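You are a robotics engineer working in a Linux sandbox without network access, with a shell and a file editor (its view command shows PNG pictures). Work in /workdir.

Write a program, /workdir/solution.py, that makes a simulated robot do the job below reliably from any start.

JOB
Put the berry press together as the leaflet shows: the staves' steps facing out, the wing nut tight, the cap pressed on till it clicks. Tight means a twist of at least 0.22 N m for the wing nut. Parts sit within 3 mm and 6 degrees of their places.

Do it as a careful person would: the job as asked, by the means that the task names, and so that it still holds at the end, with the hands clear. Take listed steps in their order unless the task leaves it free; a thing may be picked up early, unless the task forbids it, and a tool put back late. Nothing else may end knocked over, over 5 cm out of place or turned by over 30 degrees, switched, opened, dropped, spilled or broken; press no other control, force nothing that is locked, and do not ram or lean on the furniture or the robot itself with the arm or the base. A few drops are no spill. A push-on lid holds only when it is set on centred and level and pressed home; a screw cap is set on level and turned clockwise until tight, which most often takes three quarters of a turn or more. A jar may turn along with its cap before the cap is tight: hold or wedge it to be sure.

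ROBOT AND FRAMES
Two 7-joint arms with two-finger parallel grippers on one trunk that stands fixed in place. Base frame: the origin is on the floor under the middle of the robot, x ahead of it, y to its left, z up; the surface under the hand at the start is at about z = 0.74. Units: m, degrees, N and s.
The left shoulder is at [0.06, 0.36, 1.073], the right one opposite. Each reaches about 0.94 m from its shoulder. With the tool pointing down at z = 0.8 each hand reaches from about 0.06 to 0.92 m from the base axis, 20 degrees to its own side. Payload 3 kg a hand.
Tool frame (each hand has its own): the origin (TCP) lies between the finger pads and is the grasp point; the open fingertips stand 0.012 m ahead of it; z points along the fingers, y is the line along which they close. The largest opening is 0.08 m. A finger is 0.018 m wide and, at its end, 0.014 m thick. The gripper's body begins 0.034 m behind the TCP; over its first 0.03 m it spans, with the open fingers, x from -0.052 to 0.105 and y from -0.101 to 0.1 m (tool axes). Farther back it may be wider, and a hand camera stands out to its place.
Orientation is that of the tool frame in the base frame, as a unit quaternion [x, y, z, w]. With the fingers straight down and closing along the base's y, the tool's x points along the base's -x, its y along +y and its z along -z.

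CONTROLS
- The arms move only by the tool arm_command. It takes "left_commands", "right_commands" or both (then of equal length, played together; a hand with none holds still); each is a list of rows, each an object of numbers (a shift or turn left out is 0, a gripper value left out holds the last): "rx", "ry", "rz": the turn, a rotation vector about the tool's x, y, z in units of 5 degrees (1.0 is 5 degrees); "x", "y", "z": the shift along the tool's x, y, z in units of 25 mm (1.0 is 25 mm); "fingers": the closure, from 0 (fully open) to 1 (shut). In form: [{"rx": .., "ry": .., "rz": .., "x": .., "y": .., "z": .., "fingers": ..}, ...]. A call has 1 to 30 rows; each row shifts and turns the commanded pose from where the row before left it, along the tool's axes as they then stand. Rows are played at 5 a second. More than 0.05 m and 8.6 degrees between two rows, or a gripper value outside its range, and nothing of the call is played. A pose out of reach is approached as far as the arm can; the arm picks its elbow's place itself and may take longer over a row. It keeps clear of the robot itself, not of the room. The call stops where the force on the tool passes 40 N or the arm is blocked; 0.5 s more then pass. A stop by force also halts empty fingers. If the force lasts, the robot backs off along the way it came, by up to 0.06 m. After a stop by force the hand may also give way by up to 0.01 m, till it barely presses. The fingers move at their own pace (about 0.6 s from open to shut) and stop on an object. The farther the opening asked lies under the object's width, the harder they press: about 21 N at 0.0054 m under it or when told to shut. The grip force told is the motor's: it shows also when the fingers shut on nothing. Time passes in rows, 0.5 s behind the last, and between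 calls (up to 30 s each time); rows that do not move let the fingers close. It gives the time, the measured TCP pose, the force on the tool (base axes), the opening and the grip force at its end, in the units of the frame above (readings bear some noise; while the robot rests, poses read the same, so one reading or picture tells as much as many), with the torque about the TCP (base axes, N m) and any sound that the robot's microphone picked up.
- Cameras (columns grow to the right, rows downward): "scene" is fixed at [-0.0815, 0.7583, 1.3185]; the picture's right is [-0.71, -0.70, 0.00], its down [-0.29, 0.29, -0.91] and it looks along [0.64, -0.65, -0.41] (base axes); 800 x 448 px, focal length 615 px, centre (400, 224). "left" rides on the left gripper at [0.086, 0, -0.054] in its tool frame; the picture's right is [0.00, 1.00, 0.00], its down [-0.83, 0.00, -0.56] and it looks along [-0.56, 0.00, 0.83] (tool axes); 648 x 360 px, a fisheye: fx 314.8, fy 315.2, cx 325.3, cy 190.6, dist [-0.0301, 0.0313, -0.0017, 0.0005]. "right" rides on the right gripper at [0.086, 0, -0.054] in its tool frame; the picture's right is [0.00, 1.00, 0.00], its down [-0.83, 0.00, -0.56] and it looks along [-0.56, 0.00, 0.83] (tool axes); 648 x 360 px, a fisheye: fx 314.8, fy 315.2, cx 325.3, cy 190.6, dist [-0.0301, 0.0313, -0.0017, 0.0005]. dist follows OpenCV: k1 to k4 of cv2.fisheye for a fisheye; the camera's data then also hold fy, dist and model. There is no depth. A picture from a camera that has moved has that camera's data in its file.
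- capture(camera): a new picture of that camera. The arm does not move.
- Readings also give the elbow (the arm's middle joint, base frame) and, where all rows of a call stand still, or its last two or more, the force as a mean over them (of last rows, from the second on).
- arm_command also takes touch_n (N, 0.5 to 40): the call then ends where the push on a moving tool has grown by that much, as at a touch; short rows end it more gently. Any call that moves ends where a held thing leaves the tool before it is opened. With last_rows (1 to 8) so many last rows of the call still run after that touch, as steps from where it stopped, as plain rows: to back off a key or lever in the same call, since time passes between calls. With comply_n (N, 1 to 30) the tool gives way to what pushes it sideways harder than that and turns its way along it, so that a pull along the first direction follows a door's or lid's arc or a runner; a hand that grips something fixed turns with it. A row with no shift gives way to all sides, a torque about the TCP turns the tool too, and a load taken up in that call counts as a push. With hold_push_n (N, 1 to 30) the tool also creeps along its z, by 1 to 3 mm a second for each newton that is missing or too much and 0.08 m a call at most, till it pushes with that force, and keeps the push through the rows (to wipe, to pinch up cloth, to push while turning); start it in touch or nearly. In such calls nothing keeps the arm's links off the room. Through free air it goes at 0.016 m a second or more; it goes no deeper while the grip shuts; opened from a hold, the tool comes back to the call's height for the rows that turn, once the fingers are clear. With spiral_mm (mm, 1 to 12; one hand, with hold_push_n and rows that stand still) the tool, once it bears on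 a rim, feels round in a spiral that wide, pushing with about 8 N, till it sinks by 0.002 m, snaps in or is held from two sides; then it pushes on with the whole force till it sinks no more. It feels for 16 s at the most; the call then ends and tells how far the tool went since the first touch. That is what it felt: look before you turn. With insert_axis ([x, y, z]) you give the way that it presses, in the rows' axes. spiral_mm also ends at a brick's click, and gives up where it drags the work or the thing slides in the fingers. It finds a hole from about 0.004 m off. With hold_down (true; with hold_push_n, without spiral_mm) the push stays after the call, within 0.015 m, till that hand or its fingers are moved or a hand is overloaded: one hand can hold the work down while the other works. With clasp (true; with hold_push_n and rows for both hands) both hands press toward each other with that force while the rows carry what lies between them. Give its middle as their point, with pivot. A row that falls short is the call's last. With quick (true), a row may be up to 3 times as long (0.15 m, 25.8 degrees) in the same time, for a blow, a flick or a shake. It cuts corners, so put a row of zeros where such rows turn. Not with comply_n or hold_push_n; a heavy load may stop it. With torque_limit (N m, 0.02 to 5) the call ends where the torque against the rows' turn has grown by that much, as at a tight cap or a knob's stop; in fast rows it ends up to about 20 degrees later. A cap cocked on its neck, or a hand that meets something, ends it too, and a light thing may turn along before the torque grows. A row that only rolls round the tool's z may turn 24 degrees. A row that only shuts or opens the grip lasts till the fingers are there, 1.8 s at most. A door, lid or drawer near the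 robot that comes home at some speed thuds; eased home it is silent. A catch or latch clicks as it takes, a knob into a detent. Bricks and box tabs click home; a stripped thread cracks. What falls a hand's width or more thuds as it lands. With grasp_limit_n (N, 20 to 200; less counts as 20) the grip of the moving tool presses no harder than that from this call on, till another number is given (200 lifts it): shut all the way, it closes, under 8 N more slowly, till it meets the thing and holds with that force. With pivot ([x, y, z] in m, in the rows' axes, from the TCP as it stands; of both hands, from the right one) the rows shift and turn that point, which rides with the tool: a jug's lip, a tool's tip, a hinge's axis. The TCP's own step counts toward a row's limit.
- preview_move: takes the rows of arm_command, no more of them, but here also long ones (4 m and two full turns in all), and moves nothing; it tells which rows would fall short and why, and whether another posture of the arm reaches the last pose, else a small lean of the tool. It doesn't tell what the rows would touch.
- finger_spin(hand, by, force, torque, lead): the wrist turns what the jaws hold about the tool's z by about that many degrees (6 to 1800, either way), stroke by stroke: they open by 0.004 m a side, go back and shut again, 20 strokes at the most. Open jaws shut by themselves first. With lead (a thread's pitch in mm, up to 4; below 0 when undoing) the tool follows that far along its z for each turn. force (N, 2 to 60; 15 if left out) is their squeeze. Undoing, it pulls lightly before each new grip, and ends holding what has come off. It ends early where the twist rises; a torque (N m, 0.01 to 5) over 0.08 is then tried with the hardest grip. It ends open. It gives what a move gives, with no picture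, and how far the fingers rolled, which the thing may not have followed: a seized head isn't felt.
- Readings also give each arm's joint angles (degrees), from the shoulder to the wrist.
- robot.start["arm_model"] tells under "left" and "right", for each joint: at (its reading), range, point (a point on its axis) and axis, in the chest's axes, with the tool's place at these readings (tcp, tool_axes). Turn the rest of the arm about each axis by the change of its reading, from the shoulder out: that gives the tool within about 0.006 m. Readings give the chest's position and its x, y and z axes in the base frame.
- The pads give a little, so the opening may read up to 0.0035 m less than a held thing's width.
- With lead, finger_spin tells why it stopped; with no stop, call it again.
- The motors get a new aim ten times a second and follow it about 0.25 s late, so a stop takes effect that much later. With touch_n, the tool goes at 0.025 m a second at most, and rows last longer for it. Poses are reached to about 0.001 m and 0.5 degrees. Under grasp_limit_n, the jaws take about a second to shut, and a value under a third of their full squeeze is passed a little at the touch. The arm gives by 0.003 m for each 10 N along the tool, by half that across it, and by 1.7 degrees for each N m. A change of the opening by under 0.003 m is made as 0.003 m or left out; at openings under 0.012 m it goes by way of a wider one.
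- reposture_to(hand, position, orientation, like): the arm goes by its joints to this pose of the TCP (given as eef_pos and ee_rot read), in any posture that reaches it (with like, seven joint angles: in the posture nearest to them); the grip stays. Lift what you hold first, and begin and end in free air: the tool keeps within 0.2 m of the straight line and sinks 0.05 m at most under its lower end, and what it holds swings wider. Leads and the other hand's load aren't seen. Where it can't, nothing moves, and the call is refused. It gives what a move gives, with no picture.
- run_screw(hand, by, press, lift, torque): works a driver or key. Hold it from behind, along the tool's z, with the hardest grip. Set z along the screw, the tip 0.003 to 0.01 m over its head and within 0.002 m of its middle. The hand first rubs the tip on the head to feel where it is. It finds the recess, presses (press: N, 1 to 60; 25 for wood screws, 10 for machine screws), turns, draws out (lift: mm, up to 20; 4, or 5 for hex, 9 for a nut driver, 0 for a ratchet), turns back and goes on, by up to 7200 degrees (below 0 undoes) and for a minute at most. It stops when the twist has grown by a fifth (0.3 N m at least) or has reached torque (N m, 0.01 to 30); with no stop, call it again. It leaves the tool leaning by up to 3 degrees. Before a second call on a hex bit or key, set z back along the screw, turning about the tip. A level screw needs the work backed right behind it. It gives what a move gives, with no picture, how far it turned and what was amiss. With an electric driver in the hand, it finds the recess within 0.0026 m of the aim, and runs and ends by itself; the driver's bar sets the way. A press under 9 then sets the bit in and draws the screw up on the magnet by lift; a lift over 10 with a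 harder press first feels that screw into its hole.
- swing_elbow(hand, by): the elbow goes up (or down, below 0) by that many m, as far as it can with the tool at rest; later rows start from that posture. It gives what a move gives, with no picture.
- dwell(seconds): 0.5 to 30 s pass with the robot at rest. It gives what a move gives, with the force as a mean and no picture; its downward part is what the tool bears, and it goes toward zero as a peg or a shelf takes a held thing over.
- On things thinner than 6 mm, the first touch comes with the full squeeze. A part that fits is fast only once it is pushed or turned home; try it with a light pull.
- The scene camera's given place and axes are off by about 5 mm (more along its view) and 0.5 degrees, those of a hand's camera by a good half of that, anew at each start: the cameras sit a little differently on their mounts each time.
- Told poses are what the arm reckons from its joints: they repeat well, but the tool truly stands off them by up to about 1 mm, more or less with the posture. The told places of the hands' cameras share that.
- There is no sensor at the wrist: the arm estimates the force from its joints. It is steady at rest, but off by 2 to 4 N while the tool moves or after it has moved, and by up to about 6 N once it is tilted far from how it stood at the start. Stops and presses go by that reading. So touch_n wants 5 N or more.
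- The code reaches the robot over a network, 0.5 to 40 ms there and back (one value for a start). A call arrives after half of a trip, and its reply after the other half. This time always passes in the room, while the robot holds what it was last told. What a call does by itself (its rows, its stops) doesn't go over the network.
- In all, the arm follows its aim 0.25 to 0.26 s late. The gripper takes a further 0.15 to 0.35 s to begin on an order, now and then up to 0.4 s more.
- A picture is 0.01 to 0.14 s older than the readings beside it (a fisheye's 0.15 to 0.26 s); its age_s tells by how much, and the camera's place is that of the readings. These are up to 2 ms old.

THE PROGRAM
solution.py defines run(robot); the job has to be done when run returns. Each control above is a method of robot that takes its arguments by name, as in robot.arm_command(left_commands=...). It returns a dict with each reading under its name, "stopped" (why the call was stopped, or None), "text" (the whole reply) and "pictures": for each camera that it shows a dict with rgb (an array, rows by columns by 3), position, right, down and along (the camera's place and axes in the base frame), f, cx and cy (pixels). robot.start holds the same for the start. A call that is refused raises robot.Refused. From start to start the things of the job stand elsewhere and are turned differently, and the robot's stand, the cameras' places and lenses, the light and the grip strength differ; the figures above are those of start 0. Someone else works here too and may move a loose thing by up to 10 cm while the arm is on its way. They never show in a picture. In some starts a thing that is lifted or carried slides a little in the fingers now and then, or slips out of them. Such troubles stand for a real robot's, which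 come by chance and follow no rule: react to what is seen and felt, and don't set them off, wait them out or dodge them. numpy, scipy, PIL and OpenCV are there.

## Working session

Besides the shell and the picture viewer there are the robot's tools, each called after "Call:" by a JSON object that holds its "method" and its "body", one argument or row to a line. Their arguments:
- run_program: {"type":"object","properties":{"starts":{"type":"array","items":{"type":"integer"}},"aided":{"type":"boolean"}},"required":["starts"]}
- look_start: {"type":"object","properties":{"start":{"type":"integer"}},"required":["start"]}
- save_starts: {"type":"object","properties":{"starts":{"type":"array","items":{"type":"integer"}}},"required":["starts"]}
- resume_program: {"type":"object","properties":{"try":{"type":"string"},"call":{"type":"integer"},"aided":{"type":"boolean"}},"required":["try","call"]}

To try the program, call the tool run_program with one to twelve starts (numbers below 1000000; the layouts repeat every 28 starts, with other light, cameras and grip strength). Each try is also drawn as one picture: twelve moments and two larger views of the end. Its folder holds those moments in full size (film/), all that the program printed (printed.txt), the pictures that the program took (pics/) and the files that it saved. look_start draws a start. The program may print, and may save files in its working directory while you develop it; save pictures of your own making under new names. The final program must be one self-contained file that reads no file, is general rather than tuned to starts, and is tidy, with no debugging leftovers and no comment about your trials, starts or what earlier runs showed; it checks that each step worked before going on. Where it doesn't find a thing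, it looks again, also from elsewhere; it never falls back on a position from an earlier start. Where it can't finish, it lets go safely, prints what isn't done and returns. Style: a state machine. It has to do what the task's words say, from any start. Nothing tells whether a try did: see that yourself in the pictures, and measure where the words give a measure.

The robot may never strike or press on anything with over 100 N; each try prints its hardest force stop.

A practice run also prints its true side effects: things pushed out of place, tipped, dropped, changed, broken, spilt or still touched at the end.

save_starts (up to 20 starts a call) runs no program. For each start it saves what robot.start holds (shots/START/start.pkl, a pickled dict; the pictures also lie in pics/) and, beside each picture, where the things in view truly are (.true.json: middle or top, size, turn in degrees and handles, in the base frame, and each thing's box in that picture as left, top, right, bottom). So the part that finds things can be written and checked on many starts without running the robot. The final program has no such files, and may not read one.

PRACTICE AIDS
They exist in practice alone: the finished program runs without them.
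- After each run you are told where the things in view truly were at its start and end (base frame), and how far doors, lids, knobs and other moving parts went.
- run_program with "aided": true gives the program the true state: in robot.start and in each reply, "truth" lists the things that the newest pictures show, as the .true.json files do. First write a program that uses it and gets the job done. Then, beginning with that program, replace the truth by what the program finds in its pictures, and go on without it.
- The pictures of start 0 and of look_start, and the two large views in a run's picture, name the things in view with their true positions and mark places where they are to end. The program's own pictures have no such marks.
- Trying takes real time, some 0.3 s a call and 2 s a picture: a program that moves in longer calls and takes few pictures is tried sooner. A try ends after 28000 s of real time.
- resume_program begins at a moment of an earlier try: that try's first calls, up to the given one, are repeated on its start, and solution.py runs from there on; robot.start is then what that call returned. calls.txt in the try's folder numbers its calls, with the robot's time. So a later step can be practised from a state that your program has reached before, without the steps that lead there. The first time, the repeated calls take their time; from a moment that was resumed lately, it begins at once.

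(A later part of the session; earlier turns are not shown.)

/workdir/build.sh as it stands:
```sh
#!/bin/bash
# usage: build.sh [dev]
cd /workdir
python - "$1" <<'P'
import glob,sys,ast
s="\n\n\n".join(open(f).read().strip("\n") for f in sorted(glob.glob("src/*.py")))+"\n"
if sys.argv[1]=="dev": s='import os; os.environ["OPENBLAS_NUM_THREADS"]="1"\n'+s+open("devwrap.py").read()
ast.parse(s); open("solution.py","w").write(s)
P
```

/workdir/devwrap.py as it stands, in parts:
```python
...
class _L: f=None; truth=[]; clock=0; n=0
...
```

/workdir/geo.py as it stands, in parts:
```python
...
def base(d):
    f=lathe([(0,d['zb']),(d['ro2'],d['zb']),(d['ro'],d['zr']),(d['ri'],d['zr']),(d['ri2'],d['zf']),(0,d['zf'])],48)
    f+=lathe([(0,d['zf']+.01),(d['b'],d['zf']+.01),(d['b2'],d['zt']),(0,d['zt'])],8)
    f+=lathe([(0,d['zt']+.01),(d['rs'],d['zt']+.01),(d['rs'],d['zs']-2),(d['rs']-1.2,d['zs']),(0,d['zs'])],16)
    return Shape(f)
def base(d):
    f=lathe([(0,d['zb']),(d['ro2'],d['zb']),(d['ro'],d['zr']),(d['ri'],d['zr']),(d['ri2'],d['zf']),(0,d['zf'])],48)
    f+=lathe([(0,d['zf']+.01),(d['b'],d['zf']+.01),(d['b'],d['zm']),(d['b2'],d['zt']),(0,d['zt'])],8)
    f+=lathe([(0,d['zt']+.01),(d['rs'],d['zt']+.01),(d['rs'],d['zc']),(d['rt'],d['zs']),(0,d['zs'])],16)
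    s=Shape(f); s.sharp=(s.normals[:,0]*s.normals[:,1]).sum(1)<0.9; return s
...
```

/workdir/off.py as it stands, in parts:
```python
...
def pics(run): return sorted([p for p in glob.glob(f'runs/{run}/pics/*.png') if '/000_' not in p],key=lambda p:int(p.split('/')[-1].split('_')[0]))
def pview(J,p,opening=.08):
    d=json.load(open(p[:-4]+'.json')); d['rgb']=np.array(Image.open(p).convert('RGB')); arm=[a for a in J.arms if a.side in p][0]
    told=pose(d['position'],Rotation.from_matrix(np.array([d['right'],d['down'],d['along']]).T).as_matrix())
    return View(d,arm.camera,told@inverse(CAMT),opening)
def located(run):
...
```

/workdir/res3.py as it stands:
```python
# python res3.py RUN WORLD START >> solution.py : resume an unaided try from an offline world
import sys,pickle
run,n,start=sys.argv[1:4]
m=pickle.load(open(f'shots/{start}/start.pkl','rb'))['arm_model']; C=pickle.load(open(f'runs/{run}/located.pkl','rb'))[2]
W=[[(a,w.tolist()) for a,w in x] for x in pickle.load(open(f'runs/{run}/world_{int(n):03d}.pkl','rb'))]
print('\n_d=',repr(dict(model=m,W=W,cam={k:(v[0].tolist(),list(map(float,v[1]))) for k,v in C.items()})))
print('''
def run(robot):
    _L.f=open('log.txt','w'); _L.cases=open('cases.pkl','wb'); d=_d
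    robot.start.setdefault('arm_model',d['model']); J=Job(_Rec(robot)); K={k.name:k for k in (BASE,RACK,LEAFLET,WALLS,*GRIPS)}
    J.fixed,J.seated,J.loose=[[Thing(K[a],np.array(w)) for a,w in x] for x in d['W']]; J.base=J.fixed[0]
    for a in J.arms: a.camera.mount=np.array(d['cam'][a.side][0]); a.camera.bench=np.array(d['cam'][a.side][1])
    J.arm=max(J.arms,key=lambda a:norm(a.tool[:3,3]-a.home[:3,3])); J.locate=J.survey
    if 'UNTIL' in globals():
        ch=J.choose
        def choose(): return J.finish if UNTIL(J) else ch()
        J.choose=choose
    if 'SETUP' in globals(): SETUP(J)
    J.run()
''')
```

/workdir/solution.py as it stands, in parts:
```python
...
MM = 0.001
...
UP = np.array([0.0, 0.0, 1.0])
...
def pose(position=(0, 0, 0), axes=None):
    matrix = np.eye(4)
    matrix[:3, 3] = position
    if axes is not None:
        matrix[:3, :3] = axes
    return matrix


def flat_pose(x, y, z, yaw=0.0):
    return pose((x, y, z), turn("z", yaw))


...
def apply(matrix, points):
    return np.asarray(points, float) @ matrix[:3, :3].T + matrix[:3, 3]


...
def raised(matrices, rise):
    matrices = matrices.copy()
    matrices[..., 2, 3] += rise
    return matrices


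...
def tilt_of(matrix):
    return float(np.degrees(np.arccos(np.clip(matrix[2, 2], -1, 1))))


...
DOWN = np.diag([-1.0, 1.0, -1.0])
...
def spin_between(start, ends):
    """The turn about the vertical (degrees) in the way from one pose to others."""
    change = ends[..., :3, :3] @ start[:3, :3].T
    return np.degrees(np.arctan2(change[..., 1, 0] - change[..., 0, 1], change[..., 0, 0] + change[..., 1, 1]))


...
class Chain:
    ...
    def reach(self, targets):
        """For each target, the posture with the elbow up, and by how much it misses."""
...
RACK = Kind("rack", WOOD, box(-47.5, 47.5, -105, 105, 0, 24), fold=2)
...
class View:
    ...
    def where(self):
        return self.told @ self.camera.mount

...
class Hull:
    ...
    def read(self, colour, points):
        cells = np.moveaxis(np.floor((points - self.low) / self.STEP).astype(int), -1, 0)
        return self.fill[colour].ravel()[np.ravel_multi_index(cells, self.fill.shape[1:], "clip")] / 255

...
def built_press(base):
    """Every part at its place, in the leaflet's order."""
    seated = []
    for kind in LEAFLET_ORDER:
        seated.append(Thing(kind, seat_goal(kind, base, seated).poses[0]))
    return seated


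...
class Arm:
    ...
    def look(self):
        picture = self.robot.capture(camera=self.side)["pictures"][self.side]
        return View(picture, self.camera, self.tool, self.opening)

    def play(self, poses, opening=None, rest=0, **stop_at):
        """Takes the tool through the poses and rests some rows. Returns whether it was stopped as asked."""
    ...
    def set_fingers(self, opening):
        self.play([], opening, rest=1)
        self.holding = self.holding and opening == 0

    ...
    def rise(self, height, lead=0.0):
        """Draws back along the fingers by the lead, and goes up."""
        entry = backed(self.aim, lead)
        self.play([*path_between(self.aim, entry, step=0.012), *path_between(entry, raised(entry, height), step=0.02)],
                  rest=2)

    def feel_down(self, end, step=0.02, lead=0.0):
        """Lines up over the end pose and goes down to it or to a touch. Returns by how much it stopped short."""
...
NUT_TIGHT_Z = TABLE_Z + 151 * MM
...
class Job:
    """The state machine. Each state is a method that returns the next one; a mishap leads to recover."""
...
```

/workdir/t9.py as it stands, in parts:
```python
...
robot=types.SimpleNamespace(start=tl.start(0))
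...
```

View /workdir/runs/052_start229/film.png

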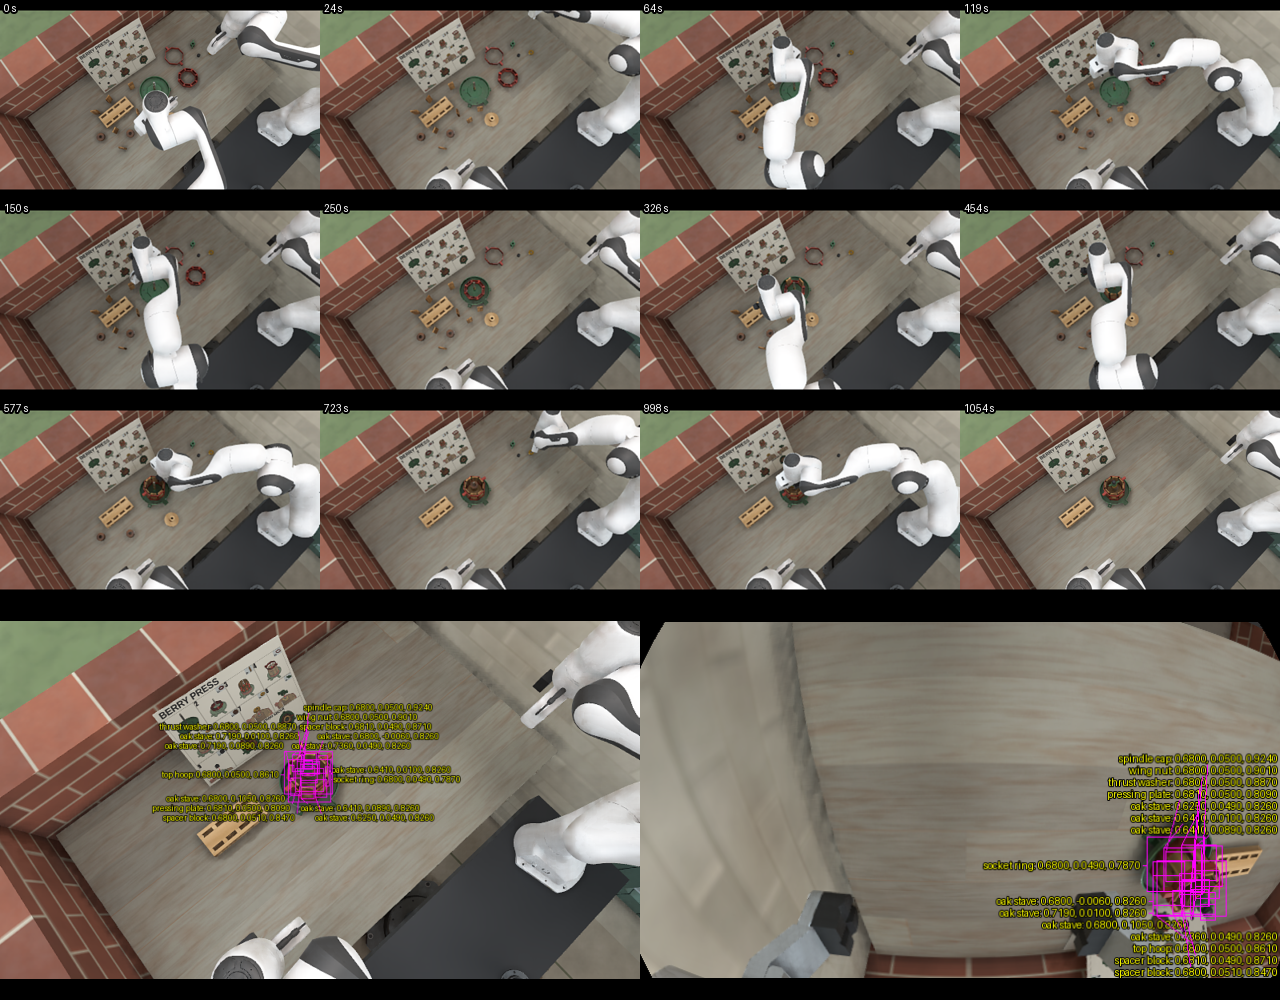

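```bash
cd /workdir; cat pull.py; cat > t55.py <<'E'
exec(open('off.py').read())
run='052_start229'; J=located(run); B=built_press(J.base); B[14].where=flat_pose(*J.base.where[:2,3],NUT_TIGHT_Z,-106)
pickle.dump([[(t.kind.name,t.where) for t in x] for x in(J.fixed,B,[t for t in J.loose if t.kind is RACK])],open(f'runs/{run}/world_999.pkl','wb'))
E
python t55.py; ./build.sh dev; python res3.py 052_start229 999 215 >> solution.py; cat >> solution.py <<'E'
def SETUP(J):
    J.tight=True; J.arm=J.arms[1]; a=J.arm
    print('heard at the resumed call:',J.robot.start.get('heard'),J.robot.start['stopped'],J.robot.start['right_eef_pos'])
    def cap():
        a.look(); return [(t['centre'],t['tilt']) for t in _L.truth if 'cap' in t['name']]
    def probe():
        _L.job=J; _L.state='probe'
        a.rise(30*MM); print('cap',cap()); a.set_fingers(40*MM)
        tool=pose(apply(J.seated[-1].where,14*MM*UP),a.aim[:3,:3]); print('short',a.feel_down(tool))
        a.set_fingers(0); print('opening',a.opening); a.play([],rest=4); F0=np.array(a.reading['right_wrist_force'])
        for k in range(6):
            a.play([raised(a.aim,0.6*MM)],rest=3); F=np.array(a.reading['right_wrist_force'])-F0
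            print('pull',k,round(a.tool[2,3]*1000,1),F.round(1),a.reading.get('heard'),cap())
            if abs(F[2])>4.5: break
        a.play([tool],rest=2); a.set_fingers(40*MM); a.rise(45*MM); print('end',cap())
    J.locate=probe
E
```

```text
def SETUP(J):
    def test():
        J.views=[]
        for t in J.seated[1:]:
            T=[p for p in sorted(trips(J.arms,t,J.bench_goal(t),J.things,3),key=J.dislike) if J.is_passable(p)]
            if not T: _log('no trip',round(yaw_of(t.where))); continue
            p=J.trip=T[0]; a=p.arm; J.approach(); J.reach_down(); a.set_fingers(0); low=a.aim; out=[]
            try:
                for h in (12,40):
                    a.play(path_between(a.aim,raised(low,h*MM),step=STEP),rest=2); J.robot.capture(camera='scene')
                    r=[x for x in _L.truth if x['name']=='socket ring']; out.append(r and (r[0]['centre'][2],r[0]['tilt']))
                s=a.feel_down(low,step=2.5*MM)
            except Slip: s=-1
            a.set_fingers(p.grip.opening); a.rise(45*MM)
            _log('PULL',round(yaw_of(t.where)),a.side,f'w{p.grip.width*1000:.0f} l{180-tilt_of(p.pick):.0f}',out,f'short{s*1000:.0f}')
        return J.finish
    J.locate=test
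STEP=0.03
```

Call:
{"method": "resume_program", "body": {
  "try": "runs/052_start229",
  "call": 421,
  "aided": true
}}

```text
start 229: the program ran to its end; ended at 1068 s after 18 calls; force stops 0; side effects: none; picture: runs/053_start229/film.png
truly, at the start (base frame, m): socket ring middle [0.611, -0.181, 0.752], turned 179.0 degrees; oak stave middle [0.552, 0.197, 0.787], turned 172.0 degrees; oak stave middle [0.797, 0.144, 0.787], turned 170.0 degrees; oak stave middle [0.64, 0.392, 0.787], turned 26.0 degrees; oak stave middle [0.53, 0.422, 0.787], turned 128.0 degrees; oak stave middle [0.636, 0.221, 0.787], turned -119.0 degrees; oak stave middle [0.822, 0.305, 0.787], turned 21.0 degrees; oak stave middle [0.564, 0.104, 0.787], turned 151.0 degrees; oak stave middle [0.81, 0.416, 0.787], turned -31.0 degrees; top hoop middle [0.792, -0.222, 0.749], turned 178.0 degrees; pressing plate middle [0.473, 0.088, 0.766], turned -19.0 degrees; spacer block middle [0.674, 0.486, 0.752], turned 52.0 degrees; spacer block middle [0.573, 0.338, 0.752], turned -108.0 degrees; thrust washer middle [0.645, -0.44, 0.744], turned -129.0 degrees; wing nut middle [0.775, -0.383, 0.75], turned -49.0 degrees; spindle cap middle [0.685, -0.355, 0.749], turned 156.0 degrees
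truly, at the end (base frame, m): socket ring middle [0.68, 0.049, 0.787], turned -90.0 degrees; oak stave middle [0.68, 0.105, 0.826], turned 91.0 degrees; oak stave middle [0.641, 0.089, 0.826], turned 135.0 degrees; oak stave middle [0.736, 0.049, 0.826], turned 0.0 degrees; oak stave middle [0.641, 0.01, 0.826], turned -135.0 degrees; oak stave middle [0.625, 0.049, 0.826], turned 180.0 degrees; oak stave middle [0.68, -0.006, 0.826], turned -90.0 degrees; oak stave middle [0.719, 0.089, 0.826], turned 45.0 degrees; oak stave middle [0.719, 0.01, 0.826], turned -45.0 degrees; top hoop middle [0.68, 0.05, 0.861], turned -90.0 degrees; pressing plate middle [0.681, 0.05, 0.809], turned -3.0 degrees; spacer block middle [0.681, 0.049, 0.871], turned 22.0 degrees; spacer block middle [0.68, 0.051, 0.847], turned -149.0 degrees; thrust washer middle [0.68, 0.05, 0.887], turned -100.0 degrees; wing nut middle [0.68, 0.05, 0.901], turned -106.0 degrees; spindle cap middle [0.68, 0.05, 0.924], turned -174.0 degrees
heard at the resumed call: None None [0.681, 0.0499, 0.9831]
cap [([0.68, 0.05, 0.924], 0)]
short -0.000300000000000078
opening 0.021
pull 0 928.9 [ 0.2 -0.1  0. ] None [([0.68, 0.05, 0.924], 0)]
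pull 1 928.9 [ 0.5  0.1 -3. ] None [([0.68, 0.05, 0.924], 0)]
pull 2 928.9 [ 0.3  0.  -3.4] None [([0.68, 0.05, 0.924], 0)]
pull 3 929.0 [ 0.4  0.3 -5.9] None [([0.68, 0.05, 0.924], 0)]
end [([0.68, 0.05, 0.924], 0)]
NOT DONE: cap not clicked home
```

```bash
cd /workdir; ./build.sh; cmp solution.py final_052.py && echo final; tail -75 runs/052_start254/calls.txt | awk '{printf "%s:%s:%s  ", $1,$2,substr($4,1,5)} END {print ""}'; grep -c swing runs/052_*/calls.txt; cat > t56.py <<'E'
exec(open('off.py').read())
np.set_printoptions(suppress=True,precision=1,linewidth=250)
run='052_start254'; J=Job(robot)
for p in pics(run)[-27:-12]:
    v=pview(J,p); t=v.tool; a=[a for a in J.arms if a.side in p][0]
    q=a.chain.reach(t[None])[0]; print(p[-13:],t[:3,3]*1000,'spin',round(float(spin_between(pose(axes=DOWN),t))),'lean',round(180-tilt_of(t)),q[0])
E
python t56.py
```

```text
final
335:862.7:arm_c  336:862.8:captu  337:864.0:arm_c  338:865.6:arm_c  339:866.7:arm_c  340:868.7:arm_c  341:870.4:arm_c  342:876.3:arm_c  343:879.5:arm_c  344:880.7:arm_c  345:880.7:captu  346:887.0:arm_c  347:888.1:arm_c  348:892.1:arm_c  349:892.1:captu  350:894.7:arm_c  351:894.7:captu  352:897.7:arm_c  353:897.7:captu  354:899.2:arm_c  355:900.9:arm_c  356:900.9:captu  357:903.8:swing  358:906.9:arm_c  359:909.6:swing  360:913.5:arm_c  361:918.1:arm_c  362:919.5:arm_c  363:919.5:captu  364:922.8:arm_c  365:922.8:captu  366:926.0:arm_c  367:926.0:captu  368:929.4:arm_c  369:929.4:captu  370:932.5:arm_c  371:932.5:captu  372:934.9:arm_c  373:934.9:captu  374:937.4:arm_c  375:937.4:captu  376:939.8:arm_c  377:939.8:captu  378:942.3:arm_c  379:942.3:captu  380:944.5:arm_c  381:946.2:repos  382:952.1:arm_c  383:952.1:captu  384:955.4:arm_c  385:955.4:captu  386:958.7:arm_c  387:958.7:captu  388:962.0:arm_c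  389:962.0:captu  390:964.8:arm_c  391:964.8:captu  392:967.2:arm_c  393:967.2:captu  394:969.7:arm_c  395:969.7:captu  396:972.1:arm_c  397:972.1:captu  398:974.5:arm_c  399:974.6:captu  400:986.2:arm_c  401:987.8:arm_c  402:991.5:arm_c  403:993.8:arm_c  404:995.2:arm_c  405:996.8:arm_c  406:998.1:arm_c  407:998.1:captu  408:1002.1:arm_c  409:1003.3:repos  
runs/052_start228/calls.txt:0
runs/052_start229/calls.txt:0
runs/052_start230/calls.txt:0
runs/052_start231/calls.txt:0
runs/052_start232/calls.txt:0
runs/052_start233/calls.txt:0
runs/052_start234/calls.txt:0
runs/052_start235/calls.txt:0
runs/052_start236/calls.txt:1
runs/052_start237/calls.txt:0
runs/052_start253/calls.txt:0
runs/052_start254/calls.txt:2
/369_left.png [730.  100.9 906. ] spin -155 lean 0 [  20.6   40.3    0.7   83.9   -0.1   56.  -133.8]
/375_left.png [730.6 101.2 905.5] spin -155 lean 0 [  20.5   40.4    0.7   83.8   -0.3   55.9 -133.7]
/380_left.png [730.6 100.6 905.1] spin -54 lean 1 [ 20.6  40.1   0.7  84.5  -0.2  54.9 -32.6]
390_right.png [ 629.7 -296.8  871. ] spin 60 lean 12 [  4.7  19.7   0.9 126.9  21.1  27.7 -72.5]
394_right.png [730.3 100.7 961.8] spin 45 lean 12 [ 33.5  50.5   1.   61.1   1.8  56.2 -11.5]
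396_right.png [729.5  99.9 945.1] spin 45 lean 12 [ 33.5  51.8   1.   61.1   1.6  55.7 -11.4]
398_right.png [728.9 100.3 931.5] spin 45 lean 12 [ 33.5  52.5   1.1  61.8   1.6  54.2 -11.4]
401_right.png [730.   99.4 976.7] spin 45 lean 12 [ 33.4  50.2   1.   59.2   1.8  59.2 -11.9]
409_right.png [728.4  61.  990.6] spin 170 lean 0 [  31.9   57.6    0.7   40.7   -0.3   81.9 -137.5]
411_right.png [ 720.8   42.2 1020.7] spin 100 lean 0 [ 30.9  48.9   0.6  51.9  -0.3  79.  -68.3]
413_right.png [ 625.2   41.9 1000.9] spin 30 lean 15 [ 34.6  22.    1.2 103.7  -3.4  39.2   8.3]
415_right.png [675.5 121.9 990.7] spin -40 lean 0 [37.6 52.5  0.9 50.  -0.9 77.5 78.7]
417_right.png [ 497.5 -157.9 1041.3] spin 0 lean 10 [ 22.7  -4.4   0.7 126.7   4.3  66.6  21.8]
419_right.png [ 680.  -180.  1040.4] spin 0 lean 0 [15.8 18.3  0.3 98.6  0.1 63.  16.3]
421_right.png [ 819.5 -319.8 1040. ] spin 0 lean 10 [ 3.1 35.   0.1 75.3 -0.6 59.5  3.6]
```

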